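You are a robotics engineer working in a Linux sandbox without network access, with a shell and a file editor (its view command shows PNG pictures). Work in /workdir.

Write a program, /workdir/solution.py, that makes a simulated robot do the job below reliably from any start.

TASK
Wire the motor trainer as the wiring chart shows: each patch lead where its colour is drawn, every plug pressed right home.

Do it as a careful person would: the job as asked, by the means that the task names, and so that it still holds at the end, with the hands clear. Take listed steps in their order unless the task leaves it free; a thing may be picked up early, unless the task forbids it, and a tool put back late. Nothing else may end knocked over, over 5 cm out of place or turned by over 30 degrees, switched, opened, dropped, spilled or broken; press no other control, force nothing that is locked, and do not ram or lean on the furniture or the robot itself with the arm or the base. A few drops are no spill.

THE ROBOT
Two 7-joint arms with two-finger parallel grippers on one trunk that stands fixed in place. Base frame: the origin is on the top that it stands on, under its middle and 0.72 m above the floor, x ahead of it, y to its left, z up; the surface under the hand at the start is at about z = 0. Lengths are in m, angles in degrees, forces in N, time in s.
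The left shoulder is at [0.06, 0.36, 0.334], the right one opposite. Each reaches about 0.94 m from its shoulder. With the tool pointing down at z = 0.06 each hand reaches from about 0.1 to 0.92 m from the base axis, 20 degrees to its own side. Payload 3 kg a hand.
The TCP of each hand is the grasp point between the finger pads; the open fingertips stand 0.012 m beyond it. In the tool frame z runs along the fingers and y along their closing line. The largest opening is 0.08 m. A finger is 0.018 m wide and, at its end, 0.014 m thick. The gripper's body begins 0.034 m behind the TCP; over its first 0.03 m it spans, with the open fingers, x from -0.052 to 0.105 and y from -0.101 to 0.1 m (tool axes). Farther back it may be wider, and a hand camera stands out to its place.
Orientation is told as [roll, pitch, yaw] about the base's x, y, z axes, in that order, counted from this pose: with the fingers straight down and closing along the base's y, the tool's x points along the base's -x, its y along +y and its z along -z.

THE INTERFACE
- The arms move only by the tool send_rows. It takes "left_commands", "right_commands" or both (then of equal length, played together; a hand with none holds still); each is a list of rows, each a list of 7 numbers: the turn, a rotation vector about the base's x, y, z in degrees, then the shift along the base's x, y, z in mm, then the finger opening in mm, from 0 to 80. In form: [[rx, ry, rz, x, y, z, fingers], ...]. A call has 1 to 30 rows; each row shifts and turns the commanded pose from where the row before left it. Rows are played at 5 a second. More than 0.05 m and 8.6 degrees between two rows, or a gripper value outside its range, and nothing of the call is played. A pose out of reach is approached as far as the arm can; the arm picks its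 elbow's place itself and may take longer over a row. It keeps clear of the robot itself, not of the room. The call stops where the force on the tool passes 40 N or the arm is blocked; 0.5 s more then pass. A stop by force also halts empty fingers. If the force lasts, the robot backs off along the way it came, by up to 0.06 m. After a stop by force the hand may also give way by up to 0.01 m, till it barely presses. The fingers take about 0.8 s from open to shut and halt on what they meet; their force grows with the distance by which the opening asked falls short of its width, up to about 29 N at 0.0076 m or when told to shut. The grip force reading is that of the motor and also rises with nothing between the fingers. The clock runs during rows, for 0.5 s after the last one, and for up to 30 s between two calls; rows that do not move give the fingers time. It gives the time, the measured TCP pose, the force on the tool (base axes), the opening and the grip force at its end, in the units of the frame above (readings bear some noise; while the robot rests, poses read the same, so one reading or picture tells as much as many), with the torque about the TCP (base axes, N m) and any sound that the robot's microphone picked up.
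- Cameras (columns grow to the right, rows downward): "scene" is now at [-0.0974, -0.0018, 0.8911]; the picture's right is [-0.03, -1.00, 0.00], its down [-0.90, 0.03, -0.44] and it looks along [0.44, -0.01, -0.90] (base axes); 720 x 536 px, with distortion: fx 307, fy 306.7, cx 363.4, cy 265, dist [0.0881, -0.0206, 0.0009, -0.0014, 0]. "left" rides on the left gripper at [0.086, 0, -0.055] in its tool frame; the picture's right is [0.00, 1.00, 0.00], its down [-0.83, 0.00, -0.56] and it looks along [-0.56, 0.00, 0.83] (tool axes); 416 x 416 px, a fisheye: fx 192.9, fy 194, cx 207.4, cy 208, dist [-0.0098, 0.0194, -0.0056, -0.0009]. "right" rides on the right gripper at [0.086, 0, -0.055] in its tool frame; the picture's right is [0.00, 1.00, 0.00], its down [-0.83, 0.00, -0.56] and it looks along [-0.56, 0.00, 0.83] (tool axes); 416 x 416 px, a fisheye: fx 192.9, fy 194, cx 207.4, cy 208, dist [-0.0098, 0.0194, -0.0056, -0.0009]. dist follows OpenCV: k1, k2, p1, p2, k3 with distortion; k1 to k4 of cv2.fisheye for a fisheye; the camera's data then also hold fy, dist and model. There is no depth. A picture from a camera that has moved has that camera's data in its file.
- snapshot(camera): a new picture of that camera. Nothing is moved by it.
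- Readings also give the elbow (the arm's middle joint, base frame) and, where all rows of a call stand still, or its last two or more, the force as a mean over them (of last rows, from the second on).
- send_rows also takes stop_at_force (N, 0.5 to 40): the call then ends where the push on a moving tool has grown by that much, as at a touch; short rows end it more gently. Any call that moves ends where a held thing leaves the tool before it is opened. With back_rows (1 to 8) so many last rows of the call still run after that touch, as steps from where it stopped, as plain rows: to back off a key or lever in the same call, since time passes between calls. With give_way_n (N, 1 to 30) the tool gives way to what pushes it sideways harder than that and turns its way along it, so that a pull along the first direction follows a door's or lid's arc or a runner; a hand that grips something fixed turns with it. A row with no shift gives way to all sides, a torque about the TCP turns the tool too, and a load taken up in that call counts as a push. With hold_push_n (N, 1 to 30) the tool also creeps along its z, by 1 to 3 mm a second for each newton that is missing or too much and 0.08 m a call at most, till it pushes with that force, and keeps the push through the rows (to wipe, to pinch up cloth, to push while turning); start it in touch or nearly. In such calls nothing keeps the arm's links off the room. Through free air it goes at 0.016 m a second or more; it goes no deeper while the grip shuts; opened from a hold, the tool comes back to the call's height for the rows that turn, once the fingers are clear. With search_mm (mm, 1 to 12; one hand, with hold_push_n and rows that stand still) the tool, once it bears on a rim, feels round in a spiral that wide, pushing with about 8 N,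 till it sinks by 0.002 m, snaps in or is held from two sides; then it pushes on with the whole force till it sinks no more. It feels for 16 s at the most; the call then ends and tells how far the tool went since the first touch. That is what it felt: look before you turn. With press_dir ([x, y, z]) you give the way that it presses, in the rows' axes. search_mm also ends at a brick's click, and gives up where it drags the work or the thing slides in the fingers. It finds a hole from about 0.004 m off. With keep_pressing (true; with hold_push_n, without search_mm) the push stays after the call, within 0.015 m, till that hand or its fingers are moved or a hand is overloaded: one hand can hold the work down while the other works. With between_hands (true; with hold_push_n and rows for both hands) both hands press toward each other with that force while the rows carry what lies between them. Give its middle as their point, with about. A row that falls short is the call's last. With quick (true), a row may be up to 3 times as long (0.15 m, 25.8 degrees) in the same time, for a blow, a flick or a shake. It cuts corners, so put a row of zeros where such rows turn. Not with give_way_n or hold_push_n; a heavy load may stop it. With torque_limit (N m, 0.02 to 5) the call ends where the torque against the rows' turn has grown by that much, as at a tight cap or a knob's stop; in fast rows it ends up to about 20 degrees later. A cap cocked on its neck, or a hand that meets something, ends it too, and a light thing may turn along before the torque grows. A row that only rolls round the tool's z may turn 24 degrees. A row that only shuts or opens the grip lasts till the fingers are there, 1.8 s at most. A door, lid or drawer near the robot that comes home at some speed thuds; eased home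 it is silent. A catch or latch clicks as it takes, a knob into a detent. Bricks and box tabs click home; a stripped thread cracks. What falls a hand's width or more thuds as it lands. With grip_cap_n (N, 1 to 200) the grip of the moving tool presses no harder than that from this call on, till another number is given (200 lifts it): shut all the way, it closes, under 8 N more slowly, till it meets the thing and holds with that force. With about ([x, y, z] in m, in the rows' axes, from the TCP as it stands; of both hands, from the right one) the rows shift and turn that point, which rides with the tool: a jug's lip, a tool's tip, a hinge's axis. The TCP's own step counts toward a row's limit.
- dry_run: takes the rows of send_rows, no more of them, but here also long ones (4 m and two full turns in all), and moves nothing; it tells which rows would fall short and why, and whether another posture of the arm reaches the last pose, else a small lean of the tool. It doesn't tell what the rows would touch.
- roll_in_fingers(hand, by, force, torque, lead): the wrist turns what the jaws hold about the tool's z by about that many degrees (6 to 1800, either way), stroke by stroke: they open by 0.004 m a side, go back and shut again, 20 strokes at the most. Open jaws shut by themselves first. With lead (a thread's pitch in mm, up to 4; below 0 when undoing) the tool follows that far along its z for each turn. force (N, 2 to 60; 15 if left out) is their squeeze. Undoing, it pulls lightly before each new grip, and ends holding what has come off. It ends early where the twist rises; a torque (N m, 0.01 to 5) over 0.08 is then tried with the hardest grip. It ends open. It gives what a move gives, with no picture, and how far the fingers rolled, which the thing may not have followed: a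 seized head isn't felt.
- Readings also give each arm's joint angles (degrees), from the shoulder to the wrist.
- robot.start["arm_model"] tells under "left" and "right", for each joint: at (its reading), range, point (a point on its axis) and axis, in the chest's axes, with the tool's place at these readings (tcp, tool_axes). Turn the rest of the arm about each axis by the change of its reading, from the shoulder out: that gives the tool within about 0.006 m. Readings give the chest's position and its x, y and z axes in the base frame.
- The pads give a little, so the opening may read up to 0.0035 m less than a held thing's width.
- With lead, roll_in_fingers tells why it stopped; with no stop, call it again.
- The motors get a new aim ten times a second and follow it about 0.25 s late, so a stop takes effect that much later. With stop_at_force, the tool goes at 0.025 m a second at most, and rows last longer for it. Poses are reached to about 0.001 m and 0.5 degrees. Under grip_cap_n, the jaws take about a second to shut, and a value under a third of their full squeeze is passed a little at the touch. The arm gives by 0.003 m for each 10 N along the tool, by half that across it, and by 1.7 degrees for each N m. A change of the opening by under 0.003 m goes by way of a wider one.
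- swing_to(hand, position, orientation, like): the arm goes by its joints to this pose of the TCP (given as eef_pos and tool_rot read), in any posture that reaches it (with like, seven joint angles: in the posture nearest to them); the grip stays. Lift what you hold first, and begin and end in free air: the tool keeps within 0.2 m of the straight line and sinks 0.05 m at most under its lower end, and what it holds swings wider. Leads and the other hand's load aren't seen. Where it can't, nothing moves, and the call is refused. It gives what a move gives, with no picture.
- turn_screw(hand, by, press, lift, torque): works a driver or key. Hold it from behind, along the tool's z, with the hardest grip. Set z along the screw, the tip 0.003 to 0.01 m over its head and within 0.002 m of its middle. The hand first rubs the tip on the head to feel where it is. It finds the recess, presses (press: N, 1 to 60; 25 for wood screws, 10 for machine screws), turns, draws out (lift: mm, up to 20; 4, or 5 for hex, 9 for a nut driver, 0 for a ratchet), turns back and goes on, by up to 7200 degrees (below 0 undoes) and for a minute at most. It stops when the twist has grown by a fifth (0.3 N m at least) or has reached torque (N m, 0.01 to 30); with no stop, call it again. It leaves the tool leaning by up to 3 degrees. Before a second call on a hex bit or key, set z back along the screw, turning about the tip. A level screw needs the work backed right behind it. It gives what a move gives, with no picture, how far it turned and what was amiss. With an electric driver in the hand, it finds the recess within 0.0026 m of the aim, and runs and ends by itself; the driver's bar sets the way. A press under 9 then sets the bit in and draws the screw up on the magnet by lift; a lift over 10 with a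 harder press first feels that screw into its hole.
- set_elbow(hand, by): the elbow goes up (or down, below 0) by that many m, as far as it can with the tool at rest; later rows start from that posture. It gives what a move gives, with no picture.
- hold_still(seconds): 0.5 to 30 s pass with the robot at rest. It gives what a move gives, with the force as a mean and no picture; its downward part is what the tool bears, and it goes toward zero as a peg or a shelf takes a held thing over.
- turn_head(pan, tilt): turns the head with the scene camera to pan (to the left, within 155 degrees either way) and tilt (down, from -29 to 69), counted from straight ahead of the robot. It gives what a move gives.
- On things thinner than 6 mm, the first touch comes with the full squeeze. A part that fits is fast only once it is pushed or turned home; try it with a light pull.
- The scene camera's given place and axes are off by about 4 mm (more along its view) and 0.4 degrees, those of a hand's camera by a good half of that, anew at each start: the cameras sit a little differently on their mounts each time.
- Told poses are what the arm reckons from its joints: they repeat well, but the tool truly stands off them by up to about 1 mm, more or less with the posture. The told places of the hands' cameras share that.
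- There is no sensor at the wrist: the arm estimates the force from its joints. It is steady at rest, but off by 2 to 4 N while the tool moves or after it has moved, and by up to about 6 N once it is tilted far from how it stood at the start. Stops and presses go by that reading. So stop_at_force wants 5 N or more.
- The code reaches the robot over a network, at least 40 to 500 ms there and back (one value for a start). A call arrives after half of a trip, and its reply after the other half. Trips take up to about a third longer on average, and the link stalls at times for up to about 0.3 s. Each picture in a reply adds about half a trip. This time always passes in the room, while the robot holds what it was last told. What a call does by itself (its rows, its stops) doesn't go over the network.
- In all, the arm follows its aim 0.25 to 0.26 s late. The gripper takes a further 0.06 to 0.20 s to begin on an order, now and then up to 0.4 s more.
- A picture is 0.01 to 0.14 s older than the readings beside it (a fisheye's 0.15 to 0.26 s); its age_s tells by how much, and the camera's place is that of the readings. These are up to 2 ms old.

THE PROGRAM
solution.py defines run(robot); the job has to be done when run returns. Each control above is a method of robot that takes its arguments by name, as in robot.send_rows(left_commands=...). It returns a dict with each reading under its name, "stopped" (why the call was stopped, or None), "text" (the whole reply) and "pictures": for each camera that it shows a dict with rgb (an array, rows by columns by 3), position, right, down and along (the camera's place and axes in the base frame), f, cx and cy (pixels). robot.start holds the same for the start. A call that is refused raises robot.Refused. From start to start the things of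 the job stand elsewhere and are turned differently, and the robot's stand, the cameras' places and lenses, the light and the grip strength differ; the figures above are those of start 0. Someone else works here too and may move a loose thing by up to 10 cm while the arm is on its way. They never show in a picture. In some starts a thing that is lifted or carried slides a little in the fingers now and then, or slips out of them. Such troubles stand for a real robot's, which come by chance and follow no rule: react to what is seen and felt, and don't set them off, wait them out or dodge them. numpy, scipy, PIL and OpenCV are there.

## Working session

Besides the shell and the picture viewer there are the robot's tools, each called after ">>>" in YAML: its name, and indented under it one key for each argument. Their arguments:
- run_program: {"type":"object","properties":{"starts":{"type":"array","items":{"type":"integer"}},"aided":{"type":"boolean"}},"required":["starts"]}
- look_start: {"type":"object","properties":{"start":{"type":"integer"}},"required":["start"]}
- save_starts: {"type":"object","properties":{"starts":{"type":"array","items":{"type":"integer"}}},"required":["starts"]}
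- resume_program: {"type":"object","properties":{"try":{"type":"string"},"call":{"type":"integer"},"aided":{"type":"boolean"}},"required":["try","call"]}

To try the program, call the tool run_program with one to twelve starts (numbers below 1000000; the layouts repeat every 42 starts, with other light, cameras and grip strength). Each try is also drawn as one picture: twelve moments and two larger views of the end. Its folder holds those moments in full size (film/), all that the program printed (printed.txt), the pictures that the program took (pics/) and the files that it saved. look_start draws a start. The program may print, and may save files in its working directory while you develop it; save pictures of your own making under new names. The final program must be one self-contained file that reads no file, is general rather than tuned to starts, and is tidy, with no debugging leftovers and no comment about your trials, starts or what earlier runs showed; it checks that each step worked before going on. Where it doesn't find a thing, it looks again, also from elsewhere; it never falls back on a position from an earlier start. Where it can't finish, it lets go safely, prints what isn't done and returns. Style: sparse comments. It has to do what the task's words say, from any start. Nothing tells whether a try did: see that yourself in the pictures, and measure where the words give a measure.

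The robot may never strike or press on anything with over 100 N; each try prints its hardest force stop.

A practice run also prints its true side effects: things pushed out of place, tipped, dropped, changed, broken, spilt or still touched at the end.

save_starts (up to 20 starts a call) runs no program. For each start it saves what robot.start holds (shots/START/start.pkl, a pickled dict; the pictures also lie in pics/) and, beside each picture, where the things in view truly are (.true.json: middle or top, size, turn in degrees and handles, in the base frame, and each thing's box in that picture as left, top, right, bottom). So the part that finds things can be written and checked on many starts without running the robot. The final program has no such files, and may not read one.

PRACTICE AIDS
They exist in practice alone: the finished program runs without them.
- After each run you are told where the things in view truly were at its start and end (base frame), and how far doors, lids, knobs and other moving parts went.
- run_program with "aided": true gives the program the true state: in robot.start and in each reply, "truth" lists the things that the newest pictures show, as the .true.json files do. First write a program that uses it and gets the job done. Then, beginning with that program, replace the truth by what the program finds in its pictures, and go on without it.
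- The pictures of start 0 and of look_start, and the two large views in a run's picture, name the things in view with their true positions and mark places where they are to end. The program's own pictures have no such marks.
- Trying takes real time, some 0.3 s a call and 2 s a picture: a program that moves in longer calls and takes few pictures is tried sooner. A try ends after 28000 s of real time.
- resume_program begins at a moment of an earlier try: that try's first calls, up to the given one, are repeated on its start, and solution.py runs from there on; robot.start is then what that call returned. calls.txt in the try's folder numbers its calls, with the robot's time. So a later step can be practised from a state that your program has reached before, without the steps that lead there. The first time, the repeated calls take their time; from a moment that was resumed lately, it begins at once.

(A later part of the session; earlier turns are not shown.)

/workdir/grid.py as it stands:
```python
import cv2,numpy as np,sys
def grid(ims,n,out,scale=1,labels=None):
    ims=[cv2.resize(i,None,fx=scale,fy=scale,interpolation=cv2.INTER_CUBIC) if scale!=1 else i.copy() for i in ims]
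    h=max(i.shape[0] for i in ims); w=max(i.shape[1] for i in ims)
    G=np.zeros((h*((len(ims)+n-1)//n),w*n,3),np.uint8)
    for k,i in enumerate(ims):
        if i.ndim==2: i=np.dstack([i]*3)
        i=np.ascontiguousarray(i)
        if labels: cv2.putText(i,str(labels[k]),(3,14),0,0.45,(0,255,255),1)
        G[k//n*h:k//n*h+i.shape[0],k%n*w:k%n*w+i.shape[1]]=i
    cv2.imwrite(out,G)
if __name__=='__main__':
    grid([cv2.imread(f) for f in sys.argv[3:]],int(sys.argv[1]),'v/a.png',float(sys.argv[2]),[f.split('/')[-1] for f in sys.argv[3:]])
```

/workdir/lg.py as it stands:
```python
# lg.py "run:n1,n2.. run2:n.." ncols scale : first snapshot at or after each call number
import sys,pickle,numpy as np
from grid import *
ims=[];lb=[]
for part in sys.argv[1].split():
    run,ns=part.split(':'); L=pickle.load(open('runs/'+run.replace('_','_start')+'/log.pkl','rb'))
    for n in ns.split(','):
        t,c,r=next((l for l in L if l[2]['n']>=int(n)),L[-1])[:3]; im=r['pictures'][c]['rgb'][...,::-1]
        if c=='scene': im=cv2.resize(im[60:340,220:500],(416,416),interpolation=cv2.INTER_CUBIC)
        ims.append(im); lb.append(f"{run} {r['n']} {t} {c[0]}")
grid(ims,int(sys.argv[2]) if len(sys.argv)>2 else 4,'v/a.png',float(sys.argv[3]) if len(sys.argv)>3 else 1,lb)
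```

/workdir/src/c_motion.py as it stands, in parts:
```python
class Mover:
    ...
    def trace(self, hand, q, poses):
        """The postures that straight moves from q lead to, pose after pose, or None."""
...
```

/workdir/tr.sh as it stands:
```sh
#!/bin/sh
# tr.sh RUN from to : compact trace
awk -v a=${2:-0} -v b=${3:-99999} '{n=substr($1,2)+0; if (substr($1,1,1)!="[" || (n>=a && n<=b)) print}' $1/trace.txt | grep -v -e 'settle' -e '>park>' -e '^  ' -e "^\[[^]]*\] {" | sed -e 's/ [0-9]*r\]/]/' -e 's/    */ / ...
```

>>> run_program:
  starts: [2,3,14,18,27,7,15,19]

```text
start 2: the program ran to its end; ended at 1355 s after 808 calls; force stops 0; side effects: none; picture: runs/027_start2/film.png
truly, at the start (base frame, m): red patch lead middle [0.325, 0.203, 0.003]; red banana plug middle [0.23, 0.202, 0.006], turned -74.0 degrees; red banana plug middle [0.238, 0.173, 0.006], turned -74.0 degrees; black patch lead middle [0.438, 0.288, 0.005]; black banana plug middle [0.347, 0.26, 0.006], turned -63.0 degrees; black banana plug middle [0.364, 0.233, 0.006], turned -65.0 degrees; yellow patch lead middle [0.494, 0.303, 0.004]; yellow banana plug middle [0.419, 0.361, 0.006], turned -123.0 degrees; yellow banana plug middle [0.403, 0.32, 0.006], turned -110.0 degrees; blue patch lead middle [0.436, -0.159, 0.004]; blue banana plug middle [0.346, -0.135, 0.006], turned -95.0 degrees; blue banana plug middle [0.343, -0.164, 0.006], turned -96.0 degrees; green patch lead middle [0.459, -0.173, 0.006]; green banana plug middle [0.375, -0.214, 0.006], turned -60.0 degrees; green banana plug middle [0.394, -0.241, 0.006], turned -51.0 degrees; orange patch lead middle [0.345, -0.242, 0.002]
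truly, at the end (base frame, m): red patch lead middle [0.437, 0.116, 0.075]; red banana plug middle [0.425, 0.042, 0.045], turned -57.0 degrees; red banana plug middle [0.425, 0.098, 0.045], turned 15.0 degrees; black patch lead middle [0.365, 0.114, 0.093]; black banana plug middle [0.381, 0.042, 0.045], turned -3.0 degrees; black banana plug middle [0.387, 0.098, 0.045], turned -19.0 degrees; yellow patch lead middle [0.358, 0.077, 0.069]; yellow banana plug middle [0.329, 0.098, 0.045], turned 149.0 degrees; yellow banana plug middle [0.329, 0.042, 0.045], turned 105.0 degrees; blue patch lead middle [0.375, -0.064, 0.106]; blue banana plug middle [0.403, -0.002, 0.045], turned 134.0 degrees; blue banana plug middle [0.337, -0.064, 0.045], turned -164.0 degrees; green patch lead middle [0.385, -0.063, 0.095]; green banana plug middle [0.381, -0.064, 0.045], turned 150.0 degrees; green banana plug middle [0.355, -0.002, 0.045], turned -32.0 degrees; orange patch lead middle [0.34, -0.01, 0.094]
the fingers met something beside the blue plug
the right arm did not get where it was sent

start 3: the program ran to its end; ended at 1344 s after 746 calls; force stops 1, the hardest at 40 N; side effects: none; picture: runs/027_start3/film.png
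truly, at the start (base frame, m): red patch lead middle [0.25, 0.145, 0.003]; red banana plug middle [0.18, 0.099, 0.006], turned -69.0 degrees; red banana plug middle [0.191, 0.071, 0.006], turned -69.0 degrees; black patch lead middle [0.325, 0.184, 0.003]; black banana plug middle [0.248, 0.234, 0.006], turned -119.0 degrees; black banana plug middle [0.234, 0.208, 0.006], turned -119.0 degrees; yellow patch lead middle [0.318, 0.275, 0.003]; yellow banana plug middle [0.251, 0.341, 0.006], turned -125.0 degrees; yellow banana plug middle [0.233, 0.316, 0.006], turned -125.0 degrees; blue patch lead middle [0.256, -0.12, 0.003]; blue banana plug middle [0.165, -0.093, 0.006], turned -87.0 degrees; blue banana plug middle [0.167, -0.123, 0.006], turned -87.0 degrees; green patch lead middle [0.349, -0.183, 0.003]; green banana plug middle [0.259, -0.157, 0.006], turned -97.0 degrees; green banana plug middle [0.255, -0.187, 0.006], turned -97.0 degrees; orange patch lead middle [0.502, -0.256, 0.002]
truly, at the end (base frame, m): red patch lead middle [0.454, 0.084, 0.113]; red banana plug middle [0.425, 0.042, 0.045], turned 93.0 degrees; red banana plug middle [0.425, 0.098, 0.045], turned -2.0 degrees; black patch lead middle [0.367, 0.107, 0.065]; black banana plug middle [0.381, 0.042, 0.045], turned -106.0 degrees; black banana plug middle [0.387, 0.098, 0.045], turned -15.0 degrees; yellow patch lead middle [0.349, 0.113, 0.082]; yellow banana plug middle [0.329, 0.042, 0.045], turned -73.0 degrees; yellow banana plug middle [0.329, 0.098, 0.045], turned 0.0 degrees; blue patch lead middle [0.381, -0.025, 0.071]; blue banana plug middle [0.403, -0.002, 0.045], turned 137.0 degrees; blue banana plug middle [0.337, -0.064, 0.045], turned -165.0 degrees; green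 patch lead middle [0.348, -0.07, 0.064]; green banana plug middle [0.381, -0.064, 0.045], turned 180.0 degrees; green banana plug middle [0.355, -0.002, 0.045], turned -102.0 degrees; orange patch lead middle [0.304, -0.023, 0.073]

start 14: the program ran to its end; ended at 1713 s after 978 calls; force stops 0; side effects: none; picture: runs/027_start14/film.png
truly, at the start (base frame, m): red patch lead middle [0.28, 0.183, 0.003]; red banana plug middle [0.193, 0.148, 0.006], turned -58.0 degrees; red banana plug middle [0.208, 0.122, 0.006], turned -58.0 degrees; black patch lead middle [0.362, 0.27, 0.003]; black banana plug middle [0.269, 0.275, 0.006], turned -84.0 degrees; black banana plug middle [0.272, 0.245, 0.006], turned -84.0 degrees; yellow patch lead middle [0.333, 0.369, 0.003]; yellow banana plug middle [0.242, 0.348, 0.006], turned -68.0 degrees; yellow banana plug middle [0.254, 0.32, 0.006], turned -68.0 degrees; blue patch lead middle [0.278, -0.119, 0.003]; blue banana plug middle [0.2, -0.074, 0.006], turned -79.0 degrees; blue banana plug middle [0.206, -0.104, 0.006], turned -79.0 degrees; green patch lead middle [0.47, -0.248, 0.003]; green banana plug middle [0.388, -0.203, 0.006], turned -110.0 degrees; green banana plug middle [0.378, -0.232, 0.006], turned -109.0 degrees; orange patch lead middle [0.351, -0.226, 0.002]
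truly, at the end (base frame, m): red patch lead middle [0.428, 0.114, 0.094]; red banana plug middle [0.425, 0.042, 0.045], turned -91.0 degrees; red banana plug middle [0.425, 0.098, 0.045], turned 0.0 degrees; black patch lead middle [0.422, 0.091, 0.087]; black banana plug middle [0.381, 0.042, 0.045], turned -72.0 degrees; black banana plug middle [0.387, 0.098, 0.046], turned -73.0 degrees; yellow patch lead middle [0.36, 0.091, 0.062]; yellow banana plug middle [0.329, 0.042, 0.045], turned -62.0 degrees; yellow banana plug middle [0.329, 0.098, 0.046], turned -104.0 degrees; blue patch lead middle [0.376, -0.068, 0.069]; blue banana plug middle [0.403, -0.002, 0.045], turned -118.0 degrees; blue banana plug middle [0.337, -0.064, 0.045], turned 81.0 degrees; green patch lead middle [0.346, -0.07, 0.07]; green banana plug middle [0.355, -0.002, 0.045], turned 179.0 degrees; green banana plug middle [0.381, -0.064, 0.045], turned 156.0 degrees; orange patch lead middle [0.344, -0.004, 0.084]
the blue plug was missed
the fingers met something beside the green plug
the fingers met something beside the green plug
the fingers met something beside the green plug

start 18: the program ran to its end; ended at 1664 s after 954 calls; force stops 1, the hardest at 40 N; side effects: none; picture: runs/027_start18/film.png
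truly, at the start (base frame, m): red patch lead middle [0.231, 0.141, 0.003]; red banana plug middle [0.148, 0.112, 0.006], turned -74.0 degrees; red banana plug middle [0.156, 0.083, 0.006], turned -74.0 degrees; black patch lead middle [0.239, 0.226, 0.003]; black banana plug middle [0.151, 0.204, 0.006], turned -75.0 degrees; black banana plug middle [0.159, 0.175, 0.006], turned -75.0 degrees; yellow patch lead middle [0.328, 0.231, 0.003]; yellow banana plug middle [0.234, 0.231, 0.006], turned -81.0 degrees; yellow banana plug middle [0.239, 0.202, 0.006], turned -81.0 degrees; blue patch lead middle [0.299, -0.139, 0.003]; blue banana plug middle [0.206, -0.143, 0.006], turned -78.0 degrees; blue banana plug middle [0.212, -0.172, 0.006], turned -78.0 degrees; green patch lead middle [0.466, -0.221, 0.003]; green banana plug middle [0.377, -0.193, 0.006], turned -98.0 degrees; green banana plug middle [0.373, -0.222, 0.006], turned -98.0 degrees; orange patch lead middle [0.372, -0.261, 0.002]
truly, at the end (base frame, m): red patch lead middle [0.422, 0.057, 0.066]; red banana plug middle [0.425, 0.098, 0.045], turned -1.0 degrees; red banana plug middle [0.425, 0.042, 0.045], turned -26.0 degrees; black patch lead middle [0.359, 0.106, 0.066]; black banana plug middle [0.381, 0.042, 0.045], turned -90.0 degrees; black banana plug middle [0.387, 0.098, 0.045], turned -1.0 degrees; yellow patch lead middle [0.302, 0.099, 0.059]; yellow banana plug middle [0.329, 0.042, 0.045], turned -89.0 degrees; yellow banana plug middle [0.329, 0.098, 0.047], turned 26.0 degrees; blue patch lead middle [0.356, -0.041, 0.075]; blue banana plug middle [0.337, -0.064, 0.045], turned 90.0 degrees; blue banana plug middle [0.403, -0.002, 0.045], turned 90.0 degrees; green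 patch lead middle [0.338, -0.063, 0.067]; green banana plug middle [0.355, -0.002, 0.045], turned -128.0 degrees; orange patch lead middle [0.334, -0.013, 0.074]; orange banana plug middle [0.291, 0.098, 0.045], turned -30.0 degrees
no free way for the left arm
the left arm did not get where it was sent
no free way for the left arm
the left arm did not get where it was sent
no free way for the right arm

start 27: the program ran to its end; ended at 2261 s after 1275 calls; force stops 0; side effects: none; picture: runs/027_start27/film.png
truly, at the start (base frame, m): red patch lead middle [0.223, 0.244, 0.003]; red banana plug middle [0.129, 0.242, 0.006], turned -79.0 degrees; red banana plug middle [0.135, 0.213, 0.006], turned -79.0 degrees; black patch lead middle [0.304, 0.273, 0.004]; black banana plug middle [0.211, 0.275, 0.006], turned -82.0 degrees; black banana plug middle [0.214, 0.245, 0.006], turned -81.0 degrees; yellow patch lead middle [0.366, 0.354, 0.003]; yellow banana plug middle [0.273, 0.366, 0.006], turned -89.0 degrees; yellow banana plug middle [0.274, 0.336, 0.006], turned -89.0 degrees; blue patch lead middle [0.181, -0.015, 0.003]; blue banana plug middle [0.117, 0.042, 0.006], turned -86.0 degrees; blue banana plug middle [0.119, 0.012, 0.006], turned -86.0 degrees; green patch lead middle [0.182, -0.093, 0.003]; green banana plug middle [0.088, -0.1, 0.006], turned -72.0 degrees; green banana plug middle [0.097, -0.129, 0.006], turned -72.0 degrees; orange patch lead middle [0.355, -0.305, 0.002]
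truly, at the end (base frame, m): red patch lead middle [0.358, 0.155, 0.075]; red banana plug middle [0.375, 0.148, 0.045], turned 132.0 degrees; red banana plug middle [0.375, 0.092, 0.045], turned -2.0 degrees; black patch lead middle [0.363, 0.153, 0.065]; black banana plug middle [0.331, 0.092, 0.045], turned -145.0 degrees; black banana plug middle [0.337, 0.148, 0.045], turned 138.0 degrees; yellow patch lead middle [0.282, 0.273, 0.004]; yellow banana plug middle [0.193, 0.29, 0.006], turned -100.0 degrees; yellow banana plug middle [0.199, 0.31, 0.006], turned -110.0 degrees; blue patch lead middle [0.344, 0.002, 0.077]; blue banana plug middle [0.287, -0.014, 0.045], turned -167.0 degrees; blue banana plug middle [0.353, 0.048, 0.045], turned 0.0 degrees; green patch lead middle [0.33, -0.026, 0.071]; green banana plug middle [0.305, 0.048, 0.045], turned -179.0 degrees; green banana plug middle [0.331, -0.014, 0.045], turned 150.0 degrees; orange patch lead middle [0.289, 0.049, 0.072]
the fingers met something beside the black plug
the fingers met something beside the black plug
the fingers met something beside the black plug
no room to take the black plug
the fingers met something beside the red plug
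the fingers met something beside the blue plug
no free way for the left arm
no free way for the left arm
no free way for the left arm
the yellow plug was missed
no room to take the yellow plug
the red plug was missed
the fingers met something beside the red plug
the fingers met something beside the red plug
the fingers met something beside the yellow plug
the fingers met something beside the yellow plug

start 7: the program ran to its end; ended at 1721 s after 817 calls; force stops 0; side effects: none; picture: runs/027_start7/film.png
truly, at the start (base frame, m): red patch lead middle [0.237, 0.155, 0.003]; red banana plug middle [0.15, 0.123, 0.006], turned -63.0 degrees; red banana plug middle [0.163, 0.097, 0.006], turned -63.0 degrees; black patch lead middle [0.401, 0.257, 0.003]; black banana plug middle [0.307, 0.263, 0.006], turned -84.0 degrees; black banana plug middle [0.31, 0.233, 0.006], turned -84.0 degrees; yellow patch lead middle [0.251, 0.262, 0.003]; yellow banana plug middle [0.161, 0.245, 0.006], turned -76.0 degrees; yellow banana plug middle [0.169, 0.215, 0.006], turned -76.0 degrees; blue patch lead middle [0.3, -0.12, 0.003]; blue banana plug middle [0.207, -0.112, 0.006], turned -65.0 degrees; blue banana plug middle [0.22, -0.139, 0.006], turned -65.0 degrees; green patch lead middle [0.292, -0.209, 0.003]; green banana plug middle [0.199, -0.218, 0.006], turned -75.0 degrees; green banana plug middle [0.206, -0.247, 0.006], turned -75.0 degrees; orange patch lead middle [0.509, -0.311, 0.002]
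truly, at the end (base frame, m): red patch lead middle [0.411, 0.075, 0.074]; red banana plug middle [0.425, 0.098, 0.045], turned 1.0 degrees; red banana plug middle [0.425, 0.042, 0.045], turned 164.0 degrees; black patch lead middle [0.403, 0.086, 0.096]; black banana plug middle [0.381, 0.042, 0.045], turned -108.0 degrees; black banana plug middle [0.387, 0.098, 0.045], turned -1.0 degrees; yellow patch lead middle [0.354, 0.106, 0.078]; yellow banana plug middle [0.329, 0.042, 0.045], turned -45.0 degrees; yellow banana plug middle [0.329, 0.098, 0.045], turned 0.0 degrees; blue patch lead middle [0.397, -0.037, 0.064]; blue banana plug middle [0.337, -0.064, 0.045], turned -164.0 degrees; blue banana plug middle [0.403, -0.002, 0.045], turned 71.0 degrees; green patch lead middle [0.373, -0.073, 0.091]; green banana plug middle [0.381, -0.064, 0.045], turned 171.0 degrees; green banana plug middle [0.355, -0.002, 0.045], turned -60.0 degrees; orange patch lead middle [0.318, -0.021, 0.067]
the right arm did not get where it was sent
no free way for the right arm

start 15: the program ran to its end; ended at 1428 s after 829 calls; force stops 0; side effects: none; picture: runs/027_start15/film.png
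truly, at the start (base frame, m): red patch lead middle [0.281, 0.17, 0.003]; red banana plug middle [0.194, 0.144, 0.006], turned -70.0 degrees; red banana plug middle [0.204, 0.116, 0.006], turned -70.0 degrees; black patch lead middle [0.462, 0.268, 0.003]; black banana plug middle [0.369, 0.279, 0.006], turned -87.0 degrees; black banana plug middle [0.37, 0.249, 0.006], turned -87.0 degrees; yellow patch lead middle [0.31, 0.305, 0.003]; yellow banana plug middle [0.221, 0.332, 0.006], turned -98.0 degrees; yellow banana plug middle [0.217, 0.303, 0.006], turned -98.0 degrees; blue patch lead middle [0.258, -0.106, 0.004]; blue banana plug middle [0.197, -0.05, 0.006], turned -81.0 degrees; blue banana plug middle [0.201, -0.079, 0.006], turned -81.0 degrees; green patch lead middle [0.263, -0.183, 0.003]; green banana plug middle [0.173, -0.16, 0.006], turned -95.0 degrees; green banana plug middle [0.17, -0.19, 0.006], turned -95.0 degrees; orange patch lead middle [0.422, -0.301, 0.002]
truly, at the end (base frame, m): red patch lead middle [0.387, 0.073, 0.057]; red banana plug middle [0.425, 0.042, 0.045], turned -91.0 degrees; red banana plug middle [0.425, 0.098, 0.045], turned 16.0 degrees; black patch lead middle [0.413, 0.054, 0.057]; black banana plug middle [0.387, 0.098, 0.045], turned -5.0 degrees; black banana plug middle [0.381, 0.042, 0.045], turned -17.0 degrees; yellow patch lead middle [0.354, 0.108, 0.069]; yellow banana plug middle [0.329, 0.042, 0.045], turned -84.0 degrees; yellow banana plug middle [0.329, 0.098, 0.045], turned 0.0 degrees; blue patch lead middle [0.371, -0.022, 0.076]; blue banana plug middle [0.337, -0.064, 0.046], turned -147.0 degrees; blue banana plug middle [0.403, -0.002, 0.045], turned -56.0 degrees; green patch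 lead middle [0.388, -0.047, 0.122]; green banana plug middle [0.381, -0.064, 0.045], turned -164.0 degrees; green banana plug middle [0.355, -0.002, 0.045], turned -63.0 degrees; orange patch lead middle [0.346, 0.003, 0.085]
something holds the right hand back
the right arm did not get where it was sent

start 19: the program ran to its end; ended at 1762 s after 931 calls; force stops 1, the hardest at 40 N; side effects: none; picture: runs/027_start19/film.png
truly, at the start (base frame, m): red patch lead middle [0.301, 0.169, 0.003]; red banana plug middle [0.21, 0.189, 0.006], turned -96.0 degrees; red banana plug middle [0.207, 0.16, 0.006], turned -96.0 degrees; black patch lead middle [0.452, 0.264, 0.003]; black banana plug middle [0.358, 0.264, 0.006], turned -81.0 degrees; black banana plug middle [0.363, 0.235, 0.006], turned -81.0 degrees; yellow patch lead middle [0.301, 0.343, 0.003]; yellow banana plug middle [0.213, 0.31, 0.006], turned -61.0 degrees; yellow banana plug middle [0.228, 0.284, 0.006], turned -61.0 degrees; blue patch lead middle [0.232, -0.133, 0.003]; blue banana plug middle [0.159, -0.075, 0.006], turned -119.0 degrees; blue banana plug middle [0.144, -0.101, 0.006], turned -119.0 degrees; green patch lead middle [0.265, -0.265, 0.003]; green banana plug middle [0.194, -0.203, 0.006], turned -122.0 degrees; green banana plug middle [0.179, -0.229, 0.006], turned -122.0 degrees; orange patch lead middle [0.489, -0.349, 0.002]
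truly, at the end (base frame, m): red patch lead middle [0.414, 0.063, 0.064]; red banana plug middle [0.425, 0.098, 0.045], turned 1.0 degrees; red banana plug middle [0.425, 0.042, 0.045], turned -14.0 degrees; black patch lead middle [0.368, 0.109, 0.064]; black banana plug middle [0.381, 0.042, 0.045], turned -101.0 degrees; black banana plug middle [0.387, 0.098, 0.045], turned 0.0 degrees; yellow patch lead middle [0.346, 0.051, 0.066]; yellow banana plug middle [0.329, 0.042, 0.045], turned 108.0 degrees; yellow banana plug middle [0.329, 0.098, 0.045], turned -1.0 degrees; blue patch lead middle [0.375, -0.003, 0.074]; blue banana plug middle [0.403, -0.002, 0.045], turned -60.0 degrees; blue banana plug middle [0.337, -0.064, 0.045], turned -165.0 degrees; green patch lead middle [0.368, -0.076, 0.066]; green banana plug middle [0.381, -0.064, 0.045], turned -164.0 degrees; green banana plug middle [0.355, -0.002, 0.045], turned -79.0 degrees; orange patch lead middle [0.324, -0.007, 0.079]
no place for the hands to meet
no free way for the left arm
```

```bash
cd /workdir; cp -r src src_v27; python3 t17.py 027; cat > tb.sh <<'E'
#!/bin/sh
# tb.sh RUN : troubles with their context
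for d in runs/$1_start*; do echo "== ${d##*start}: $(grep -c ===== $d/trace.txt) steps"; awk '/=====/{c=$NF} /passed its limit/{print "   40N", $1, $4, $5} /TROUBLE/{split(prev,a," "); sub(/ [0-9]*s [0-9]*r\] TROUBLE/,"]"); print c, $0, "<", a[4]} !/TROUBLE/{prev=$0}' $d/trace.txt | head -${2:-12} | cut -c1-110; done
E
sh tb.sh 027 8
```

```text
100 take-overs; clean 76 second 48 clean second 35
14 189 blue 2 2nd 0.0025 [-0.6, -0.1] -0.02 0.63 135 0.0115 [[-0.7, -0.6]] [15.9, 5.5, 5.0, 15.7, 5.7, 5.3] 
14 518 yellow 1  0.0029 [5.2, 2.2] 0.04 0.72 -150 0.0115 [[-3.2, -3.1]] [0.2] 
14 872 orange 2 2nd 0.0025 [2.9, 2.1] -0.01 0.68 -135 0.0119 [[-2.6, -2.3]] [-0.1, -0.1, -0.2] 
15 113 blue 2 2nd 0.0024 [-0.1, 1.0] 0.01 0.81 -135 0.0116 [[-0.5, -0.5]] [0.1] something holds the right hand
15 330 black 1  0.0024 [-0.0, 0.8] -0.01 0.7 150 None [] [] the right arm did not get wher
15 423 green 2 2nd 0.0024 [1.7, 2.4] 0.03 0.8 -135 0.0112 [[-0.1, -0.3]] [16.1, 2.5, 0.3] 
15 755 orange 2 2nd 0.0024 [1.7, 1.2] -0.09 0.77 -135 0.0116 [[-0.4, -0.3]] [15.4, -0.1, -0.0] 
18 318 blue 2  0.0025 [3.1, 2.0] 0.12 0.84 -150 None [] [] the left arm did not get where
18 503 green 2  0.0025 [1.9, 2.7] 0.08 0.74 -150 None [] [] the left arm did not get where
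18 576 green 3 2nd 0.0025 [1.9, 0.1] 0.02 0.73 -135 0.0118 [[0.4, 0.3]] [-0.2] 
18 633 black 1  0.0027 [-1.3, 0.3] 0.01 0.61 -135 0.011 [[3.2, 3.0]] [14.4, 0.3] the left arm did not get where
18 784 red 2 2nd 0.0025 [3.0, -0.5] 0.01 0.72 135 0.0118 [[-1.4, -1.1]] [14.3, -0.3] 
19 110 red 2 2nd 0.0024 [3.3, 2.5] 0.07 0.57 150 0.0112 [[0.6, 0.7]] [3.4, 3.1, 3.2, 2.8, 3.2, 1.4] 
19 442 green 2 2nd 0.0026 [4.2, 1.5] 0.04 0.76 -135 0.0108 [[-3.1, -2.9]] [0.1] 
19 541 yellow 2 2nd 0.0028 [2.0, 0.2] 0.01 0.61 135 0.0114 [[0.4, 0.5]] [3.1, 2.9, 3.2, 2.9, 3.5, 3.4] 
19 666 blue 2 2nd 0.0024 [3.7, 2.6] 0.09 0.79 -135 0.0108 [[-2.4, -2.2]] [3.2, 3.0, 3.8, 2.8, 3.1, 2.7] 
19 743 orange 1  0.0024 [5.5, 0.0] -0.01 0.71 -135 0.0108 [[-3.8, -3.9]] [0.3] 
19 890 orange 2 2nd 0.0024 [4.3, 0.3] 0.03 0.59 -135 0.0108 [[-3.7, -3.6]] [0.3] 
2 72 green 1  0.0025 [-0.8, 1.1] -0.02 0.76 -150 0.0108 [[3.2, 3.1]] [15.9, 6.9, 5.9, 0.3] 
2 373 black 2  0.0025 [-0.1, -0.8] 0.02 0.62 -150 None [] [] the right arm did not get wher
27 1027 red 1  0.0026 [2.9, 1.4] 0.04 0.7 135 0.0116 [[-2.3, -2.4]] [3.0, 2.1, -0.7] 
7 308 red 2 2nd 0.0024 [1.2, -0.1] -0.01 0.76 135 0.011 [[-0.8, -0.8]] [3.1, 3.4, 2.5, 1.7, 1.9, 1.6] 
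7 409 green 1  0.0024 [1.6, 2.3] 0.04 0.76 150 None [] [] the right arm did not get wher
7 452 green 2  0.0024 [1.3, 4.4] 0.19 0.79 135 0.0116 [[0.8, 0.6]] [2.8, 2.7, 0.3] 
x [-1.3 -0.7  1.2  3.5  5.3] felt [-2.8 -1.8  0.2  1.5  2.8] short [-0.7 -0.2  0.   0.2  0.3] first press direct 0.83 gap [0.0106 0.0108 0.011  0.0115 0.0116]
== 14: 18 steps
blue [116] the blue plug was missed < pick>grip
green [485] the fingers met something beside the green plug < pick>line
green [610] the fingers met something beside the green plug < pick>line
green [681] the fingers met something beside the green plug < drag_by_cord>pick>line
== 15: 15 steps
blue [139] something holds the right hand back < insert>let_go>rise>ease>grip
blue [141] something holds the right hand back < recover>withdraw>ease>grip
blue [144] something holds the right hand back < recover>withdraw>rise>ease>grip
black [332] the right arm did not get where it was sent < hand_over>line
== 18: 20 steps
blue [243] no free way for the left arm < hand_over>grip
blue [320] the left arm did not get where it was sent < hand_over>line
blue [322] no free way for the left arm < recover>withdraw>grip
blue [357] no free way for the left arm < hand_over>grip
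green [505] the left arm did not get where it was sent < hand_over>line
green [508] no free way for the left arm < recover>withdraw>grip
green [510] no free way for the left arm < recover>withdraw>grip
green [511] no free way for the left arm < recover>withdraw>grip
== 19: 17 steps
   40N [144 insert>press>line r
blue [309] no place for the hands to meet < pick>rise>line
blue [309] no free way for the right arm < for
blue [312] no free way for the right arm < recover>withdraw>grip
orange [855] no free way for the left arm < hand_over>grip
== 2: 15 steps
blue [178] the fingers met something beside the blue plug < drag_by_cord>pick>line
black [375] the right arm did not get where it was sent < hand_over>line
== 27: 33 steps
black [53] the fingers met something beside the black plug < pick>line
black [82] the fingers met something beside the black plug < pick>line
black [112] the fingers met something beside the black plug < pick>line
black [248] no room to take the black plug < snap
red [327] the fingers met something beside the red plug < drag_by_cord>pick>line
blue [354] the fingers met something beside the blue plug < drag_by_cord>pick>line
red [642] no free way for the left arm < REFUSED
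red [644] no free way for the left arm < REFUSED
== 3: 15 steps
   40N [414 insert>press>line r
== 7: 16 steps
green [411] the right arm did not get where it was sent < hand_over>line
yellow [606] no free way for the right arm < hand_over>grip
```

```bash
cd /workdir && for a in "15 330 333" "18 318 321" "18 503 506" "2 373 376" "7 409 412"; do set -- $a; sh tr.sh runs/027_start$1 $2 $3 330 | grep -e 'hand_over>line' -e 'ease'; done; echo; sh tr.sh runs/027_start19 122 160 150 | grep -v snap; sh tr.sh runs/027_start3 410 418 150; grep -h "passed its limit" runs/027_start18/trace.txt runs/027_start18/calls.txt | cut -c1-200; sh tr.sh runs/027_start15 132 150 150
```

```text
[331 556s] hand_over>line r [0.4165, -0.0241, 0.5282] [1, 46, -46] F [1.3, -0.1, 1.5] gap 0.026 
[332 557s] hand_over>line r [0.4111, -0.0176, 0.5033] [2, 46, -45] F [5.8, -4.9, 17.0] gap 0.026 
[333 560s] recover>withdraw>ease>line r [0.4323, -0.0419, 0.5319] [1, 46, -45] F [1.4, -0.4, 2.5] gap 0.026 
[319 528s] hand_over>line l [0.3724, -0.1711, 0.2222] [-4, 30, 122] F [-0.3, 1.1, 1.5] gap 0.0255 
[320 529s] hand_over>line l [0.3743, -0.1738, 0.2018] [-5, 31, 121] F [-5.8, 6.0, 24.9] gap 0.0255 
[321 531s] recover>withdraw>ease>line l [0.3593, -0.1531, 0.2329] [-4, 30, 121] F [-1.3, 0.6, 0.9] gap 0.0255 
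[504 859s] hand_over>line l [0.3246, -0.1816, 0.235] [-14, 35, 109] F [-0.7, 2.1, 1.2] gap 0.0257 
[505 860s] hand_over>line l [0.3315, -0.1844, 0.2122] [-16, 36, 109] F [-6.8, 7.2, 21.7] gap 0.026 
[506 863s] recover>withdraw>ease>line l [0.3122, -0.1623, 0.2424] [-15, 35, 109] F [0.5, 1.1, 0.7] gap 0.0257 
[374 620s] hand_over>line r [0.4676, 0.0859, 0.2473] [-28, 28, -150] F [-0.3, -1.8, 2.1] gap 0.0255 
[375 620s] hand_over>line r [0.4627, 0.0959, 0.2253] [-30, 28, -151] F [1.0, -10.4, 22.6] gap 0.0258 
[376 623s] recover>withdraw>ease>line r [0.455, 0.0667, 0.2554] [-28, 28, -150] F [-1.2, 0.6, 2.2] gap 0.0255 
[410 840s] hand_over>line r [0.4089, -0.0639, 0.5054] [9, 40, -38] F [-0.4, 0.6, -2.6] gap 0.0264 
[411 842s] hand_over>line r [0.4077, -0.0579, 0.4819] [11, 40, -37] F [2.2, -7.7, 15.5] gap 0.0264 
[412 845s] recover>withdraw>ease>line r [0.4243, -0.0819, 0.5119] [9, 39, -38] F [-0.2, 2.4, -2.0] gap 0.0264 

[122 211s] insert>feel_home>line r [0.4181, 0.0293, 0.0853] [0, 0, 90] F [0.6, -2.8, -1.0] gap 0.0112 
[123 214s] insert>feel_home>line r [0.4186, 0.0295, 0.0726] [0, 0, 90] F [-0.7, -1.6, 3.1] gap 0.0112 the force on the tool changed by as much as was 
[124 215s] insert>feel_home>line r [0.4181, 0.0293, 0.0805] [0, 0, 90] F [-0.8, -1.9, 0.8] gap 0.0112 
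[125 216s] insert>feel_home>line r [0.436, 0.0322, 0.0854] [0, 0, 90] F [-2.3, -1.0, 1.2] gap 0.0112 
[126 219s] insert>feel_home>line r [0.4362, 0.0323, 0.0727] [0, 0, 90] F [-1.1, 0.1, 1.3] gap 0.0112 the force on the tool changed by as much as was a
[127 220s] insert>feel_home>line r [0.4357, 0.0324, 0.0803] [0, 0, 90] F [-0.9, -1.0, -0.5] gap 0.0112 
[127 220s] felt [0.0006 0.0007]
[128 221s] insert>press>line r [0.4257, 0.0415, 0.0787] [0, 0, 90] F [-0.3, -1.1, 0.1] gap 0.0112 
[129 223s] insert>press>line r [0.4252, 0.0424, 0.06] [0, 0, 90] F [-2.2, 0.9, 2.0] gap 0.0112 the force on the tool changed by as much as was asked; 
[129 223s] short [-0.0003  0.0011  0.0034] False
[130 224s] insert>press>line r [0.4252, 0.0427, 0.0597] [0, 0, 90] F [-3.9, 0.8, 4.6] gap 0.011 the force on the tool changed by as much as was asked;
[130 224s] short [-0.0003  0.0014  0.0031] False
[131 225s] insert>press>pull>line r [0.425, 0.043, 0.0757] [0, 0, 90] F [-2.0, -1.1, 0.7] gap 0.011 
[132 232s] insert>sweep>through r [0.4085, 0.0352, 0.0726] [0, 0, 90] F [-0.3, 1.1, -0.4] gap 0.0108 
[133 234s] insert>sweep>through r [0.425, 0.0418, 0.0759] [0, 0, 90] F [-0.3, -0.1, -0.8] gap 0.0108 
[135 235s] insert>press>line r [0.4251, 0.0416, 0.0776] [0, 0, 90] F [0.1, 0.1, -1.3] gap 0.0108 
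[136 237s] insert>press>line r [0.4252, 0.0421, 0.0598] [0, 0, 90] F [-0.8, -0.5, 3.7] gap 0.0108 the force on the tool changed by as much as was aske
[136 237s] short [-0.0003  0.0008  0.0032] False
[137 238s] short [-0.0003  0.0009  0.0028] True
[138 239s] insert>press>pull>line r [0.4252, 0.0425, 0.0762] [0, 0, 90] F [0.7, -1.0, 1.3] gap 0.0108 heard: pop 
[139 246s] insert>sweep>through r [0.455, 0.0366, 0.0725] [0, 0, 90] F [0.8, -1.9, 0.2] gap 0.0108 
[140 252s] insert>sweep>through r [0.4254, 0.042, 0.0759] [0, 0, 90] F [-1.8, -2.0, 2.1] gap 0.0108 
[142 253s] insert>press>line r [0.4253, 0.0417, 0.0781] [0, 0, 90] F [-1.8, -1.5, 1.7] gap 0.0108 
[143 255s] short [-0.0003  0.001 0.0032] True
[144 257s] insert>press>line r [0.4252, 0.0434, 0.058] [0, 0, 90] F [-2.3, 0.6, 5.4] gap 0.011 the force on the tool passed its limit at 40 N (the rea
[144 257s] short [-0.0003  0.0021  0.0014] True
[145 258s] insert>press>pull>line r [0.4251, 0.0446, 0.0756] [0, 0, 90] F [-1.8, -0.5, 0.1] gap 0.0108 heard: pop 
[146 260s] insert>rise>line r [0.4243, 0.0448, 0.1489] [0, 0, 90] F [1.0, -1.2, -0.7] gap 0.0108 
[147 264s] insert>go_over>swing><genexpr> r [0.4246, 0.041, 0.1358] [0, 0, -105] F [0.4, 0.2, -1.1] gap 0.0108 
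[148 266s] insert>feel_home>line r [0.4248, 0.0412, 0.0848] [0, 0, -105] F [-1.6, 0.5, -0.2] gap 0.0108 
[150 267s] insert>feel_home>line r [0.4355, 0.0503, 0.085] [0, 0, -105] F [-1.0, -1.0, -0.8] gap 0.0108 
[151 270s] insert>feel_home>line r [0.436, 0.0505, 0.0719] [0, 0, -105] F [-1.8, 0.4, 1.4] gap 0.0108 the force on the tool changed by as much as was 
[152 271s] insert>feel_home>line r [0.4356, 0.0504, 0.0797] [0, 0, -105] F [-0.9, -0.8, -0.1] gap 0.0108 
[153 272s] insert>feel_home>line r [0.412, 0.0363, 0.0852] [0, 0, -105] F [-1.1, 0.2, 0.9] gap 0.0108 
[154 275s] insert>feel_home>line r [0.4121, 0.0365, 0.0723] [0, 0, -105] F [0.6, -1.6, 1.1] gap 0.0108 the force on the tool changed by as much as was
[155 276s] insert>feel_home>line r [0.4121, 0.0363, 0.0796] [0, 0, -105] F [1.2, -0.9, -0.2] gap 0.0108 
[155 276s] felt [-0.0001  0.0003]
[156 276s] insert>press>line r [0.4258, 0.0417, 0.0775] [0, 0, -105] F [1.7, -0.5, -0.2] gap 0.0108 
[157 278s] insert>press>line r [0.4252, 0.0416, 0.0699] [0, 0, -105] F [-0.2, -1.2, 1.1] gap 0.0108 the force on the tool changed by as much as was as
[157 278s] short [-0.0003  0.0003  0.014 ] False
[158 288s] insert>press r [0.4244, 0.0428, 0.0586] [1, -1, -105] F [0.7, -2.3, 0.8] gap 0.0108 it sank and bears again, or is held from two sides; the
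[158 288s] short [-0.0011  0.0015  0.0027] False
[159 289s] insert>press>line r [0.4247, 0.0429, 0.059] [1, -1, -105] F [0.2, -2.2, 2.7] gap 0.0108 the force on the tool changed by as much as was ask
[159 289s] short [-0.0008  0.0016  0.0031] False
[160 290s] insert>press>pull>line r [0.4247, 0.0431, 0.0749] [1, -1, -105] F [0.4, -1.4, -0.7] gap 0.0108 
[410 714s] insert>feel_home>line r [0.3473, -0.056, 0.0848] [0, 0, -30] F [0.4, -0.5, 0.3] gap 0.0108 
[411 716s] insert>feel_home>line r [0.348, -0.056, 0.0727] [0, 0, -30] F [1.3, -1.1, 1.4] gap 0.0108 the force on the tool changed by as much as was a
[412 717s] insert>feel_home>line r [0.3476, -0.0559, 0.0799] [0, 0, -30] F [1.0, 0.0, 1.4] gap 0.0108 
[412 717s] felt [0.0006 0.0007]
[413 718s] insert>press>line r [0.3371, -0.0644, 0.0785] [0, 0, -30] F [-0.1, -0.9, 1.5] gap 0.0108 
[414 720s] insert>press>line r [0.3366, -0.0636, 0.0564] [0, 0, -30] F [1.1, -1.2, 0.9] gap 0.0108 heard: snap the force on the tool passed its limit 
[414 720s] short [-0.0009  0.0007 -0.0002] True
[415 721s] insert>let_go>grip r [0.3366, -0.0636, 0.0564] [0, 0, -30] F [1.5, -1.2, 0.7] gap 0.0198 
[416 723s] insert>let_go>ease>line r [0.3363, -0.0639, 0.0815] [0, 0, -30] F [0.1, -1.1, 0.8] gap 0.0198 
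[417 726s] insert>let_go>ease>line r [0.3104, -0.0486, 0.1164] [0, 0, -30] F [-0.2, -0.9, 0.3] gap 0.0198 
[418 732s] insert>let_go>rise>ease>line r [0.3101, -0.049, 0.2654] [0, 0, -30] F [1.2, -0.5, 0.6] gap 0.0198 
[669 1163s 1039r]     choose><genexpr>>lies_on>swing><genexpr> l [0.3205, 0.1075, 0.0869] [9, 10, -17] F [7.6, 10.2, 10.3] gap 0.0125 stopped (left hand): the force on the tool passed its limit at 40 
[132 216s] insert>feel_home>line r [0.4002, 0.0121, 0.0798] [0, 0, -135] F [1.0, 1.2, 1.0] gap 0.0116 
[132 216s] felt [-0.0005 -0.0005]
[133 217s] insert>press>line r [0.403, -0.0019, 0.0779] [0, 0, -135] F [0.5, 1.1, 1.3] gap 0.0116 
[134 219s] insert>press>line r [0.4037, -0.001, 0.0556] [0, 0, -135] F [-0.7, -0.1, 3.0] gap 0.0116 heard: snap the force on the tool changed by as mu
[134 219s] short [0.0003 0.0007 0.0001] True
[135 220s] insert>let_go>grip r [0.403, -0.0023, 0.0557] [0, 0, -135] F [0.1, 1.1, 2.6] gap 0.0196 
[136 222s] insert>let_go>ease>line r [0.4033, -0.0022, 0.0799] [0, 0, -135] F [0.8, 0.1, 1.1] gap 0.0196 
[137 225s] insert>let_go>ease>line r [0.4248, 0.019, 0.1153] [0, 0, -135] F [-1.3, -0.7, -0.7] gap 0.0196 
[138 227s] insert>let_go>rise>ease>line r [0.4212, 0.0176, 0.1411] [0, 0, -135] F [-1.3, -1.1, -3.7] gap 0.0196 the force on the tool changed by as mu
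[139 229s] insert>let_go>rise>ease>grip r [0.4194, 0.0172, 0.1372] [-1, -1, -135] F [-5.0, 0.5, -5.5] gap 0.0784 
[139 229s] TROUBLE something holds the right hand back
[140 231s] recover>withdraw>ease>line r [0.4143, 0.0168, 0.1441] [-2, -2, -136] F [-3.5, -0.6, -6.3] gap 0.0784 the force on the tool changed by as mu
[141 232s] recover>withdraw>ease>grip r [0.4142, 0.0168, 0.1442] [-2, -2, -136] F [-3.7, -0.5, -6.6] gap 0.0784 
[141 232s] TROUBLE something holds the right hand back
[142 234s] recover>withdraw>ease>line r [0.413, 0.0163, 0.1924] [-3, -2, -136] F [-8.4, -3.2, -9.2] gap 0.0784 heard: pop 
[143 236s] recover>withdraw>rise>ease>line r [0.4097, 0.0155, 0.2082] [-4, -2, -137] F [0.7, 0.3, 2.2] gap 0.0792 the force on the tool changed by as 
[144 237s] recover>withdraw>rise>ease>grip r [0.4092, 0.0152, 0.2071] [-4, -2, -137] F [1.0, 0.6, 2.8] gap 0.0792 
[144 237s] TROUBLE something holds the right hand back
[145 244s] recover>withdraw>rise>ease>line r [0.4086, 0.0151, 0.3485] [-4, -2, -137] F [0.5, -0.3, -0.4] gap 0.0792 
[146 245s] recover>withdraw>grip r [0.4087, 0.015, 0.3483] [-4, -2, -137] F [0.7, -0.2, -0.4] gap 0.0792 
[149 255s] inspect>swing><genexpr> l [0.3907, 0.3072, 0.3053] [-19, 1, -9] F [0.5, 0.3, -0.6] gap 0.0216 
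[150 257s] inspect>swing><genexpr> l [0.3895, 0.0738, 0.185] [-22, 7, -24] F [-1.4, 0.6, 1.0] gap 0.0216 
```

```bash
cd /workdir && python3 lg.py "027_19:119,134,141,149,545,560,670,690 027_7:312,328,335,343 027_14:193,210,217 027_15:120" 4 0.95; grep -h CROSS runs/027_start*/trace.txt | wc -l; for s in 2 18 14 27; do grep -h CROSS runs/027_start$s/trace.txt | sed -e 's/ [0-9]*s [0-9]*r\] CROSS/]/' | tr '\n' ' ' | cut -c1-700; echo; done
```

```text
74
[47] green 2 blue 4 [57] orange 1 green 1 [116] orange 3 green 1 [119] blue 3 green 1 [193] black 1 red 1 [244] orange 0 red 0 [247] yellow 2 red 1 [250] black 1.5 red 1 [303] yellow 3 black 1.5 [357] yellow 2 black 1 [403] orange 0 black 0 [407] yellow 1 black 1.5 [516] orange 0 black 0 

[47] black 1 yellow 2 [228] orange 3 blue 1 [231] green 2 blue 1 [267] green 1 blue 1 [302] orange 2 blue 1 [429] orange 1 green 1 [481] orange 3 green 1 [484] black 1 green 1 [560] black 1 green 1 [614] black 1.5 red 3 [720] orange 0 red 0 

[100] orange 3 blue 1 [103] green 1 blue 1 [106] black 1.5 blue 1 [131] orange 3 blue 1 [134] green 1 blue 1 [169] red 0 blue 0 [172] orange 3 blue 1 [263] orange 0 red 0 [314] orange 0 red 0 [317] black 1.5 red 2 [326] orange 0 black 0 [382] orange 0 red 0 [479] orange 2 green 1 [604] orange 2 green 1 [630] green 1 orange 2 [662] green 1 orange 3 [697] green 1 orange 3 [757] orange 3 green 1 

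[47] red 2 black 1 [70] black 1 red 2 [99] black 1 red 2 [128] black 1 red 2 [174] black 1.5 red 2 [187] yellow 1 black 1 [241] yellow 3 black 1 [265] yellow 3 black 1 [342] green 1 blue 1 [370] blue 1 green 1 [424] orange 0 red 0 [427] yellow 1 red 1 [460] blue 1 green 1 [610] red 1 yellow 3 [619] orange 0 red 0 
```

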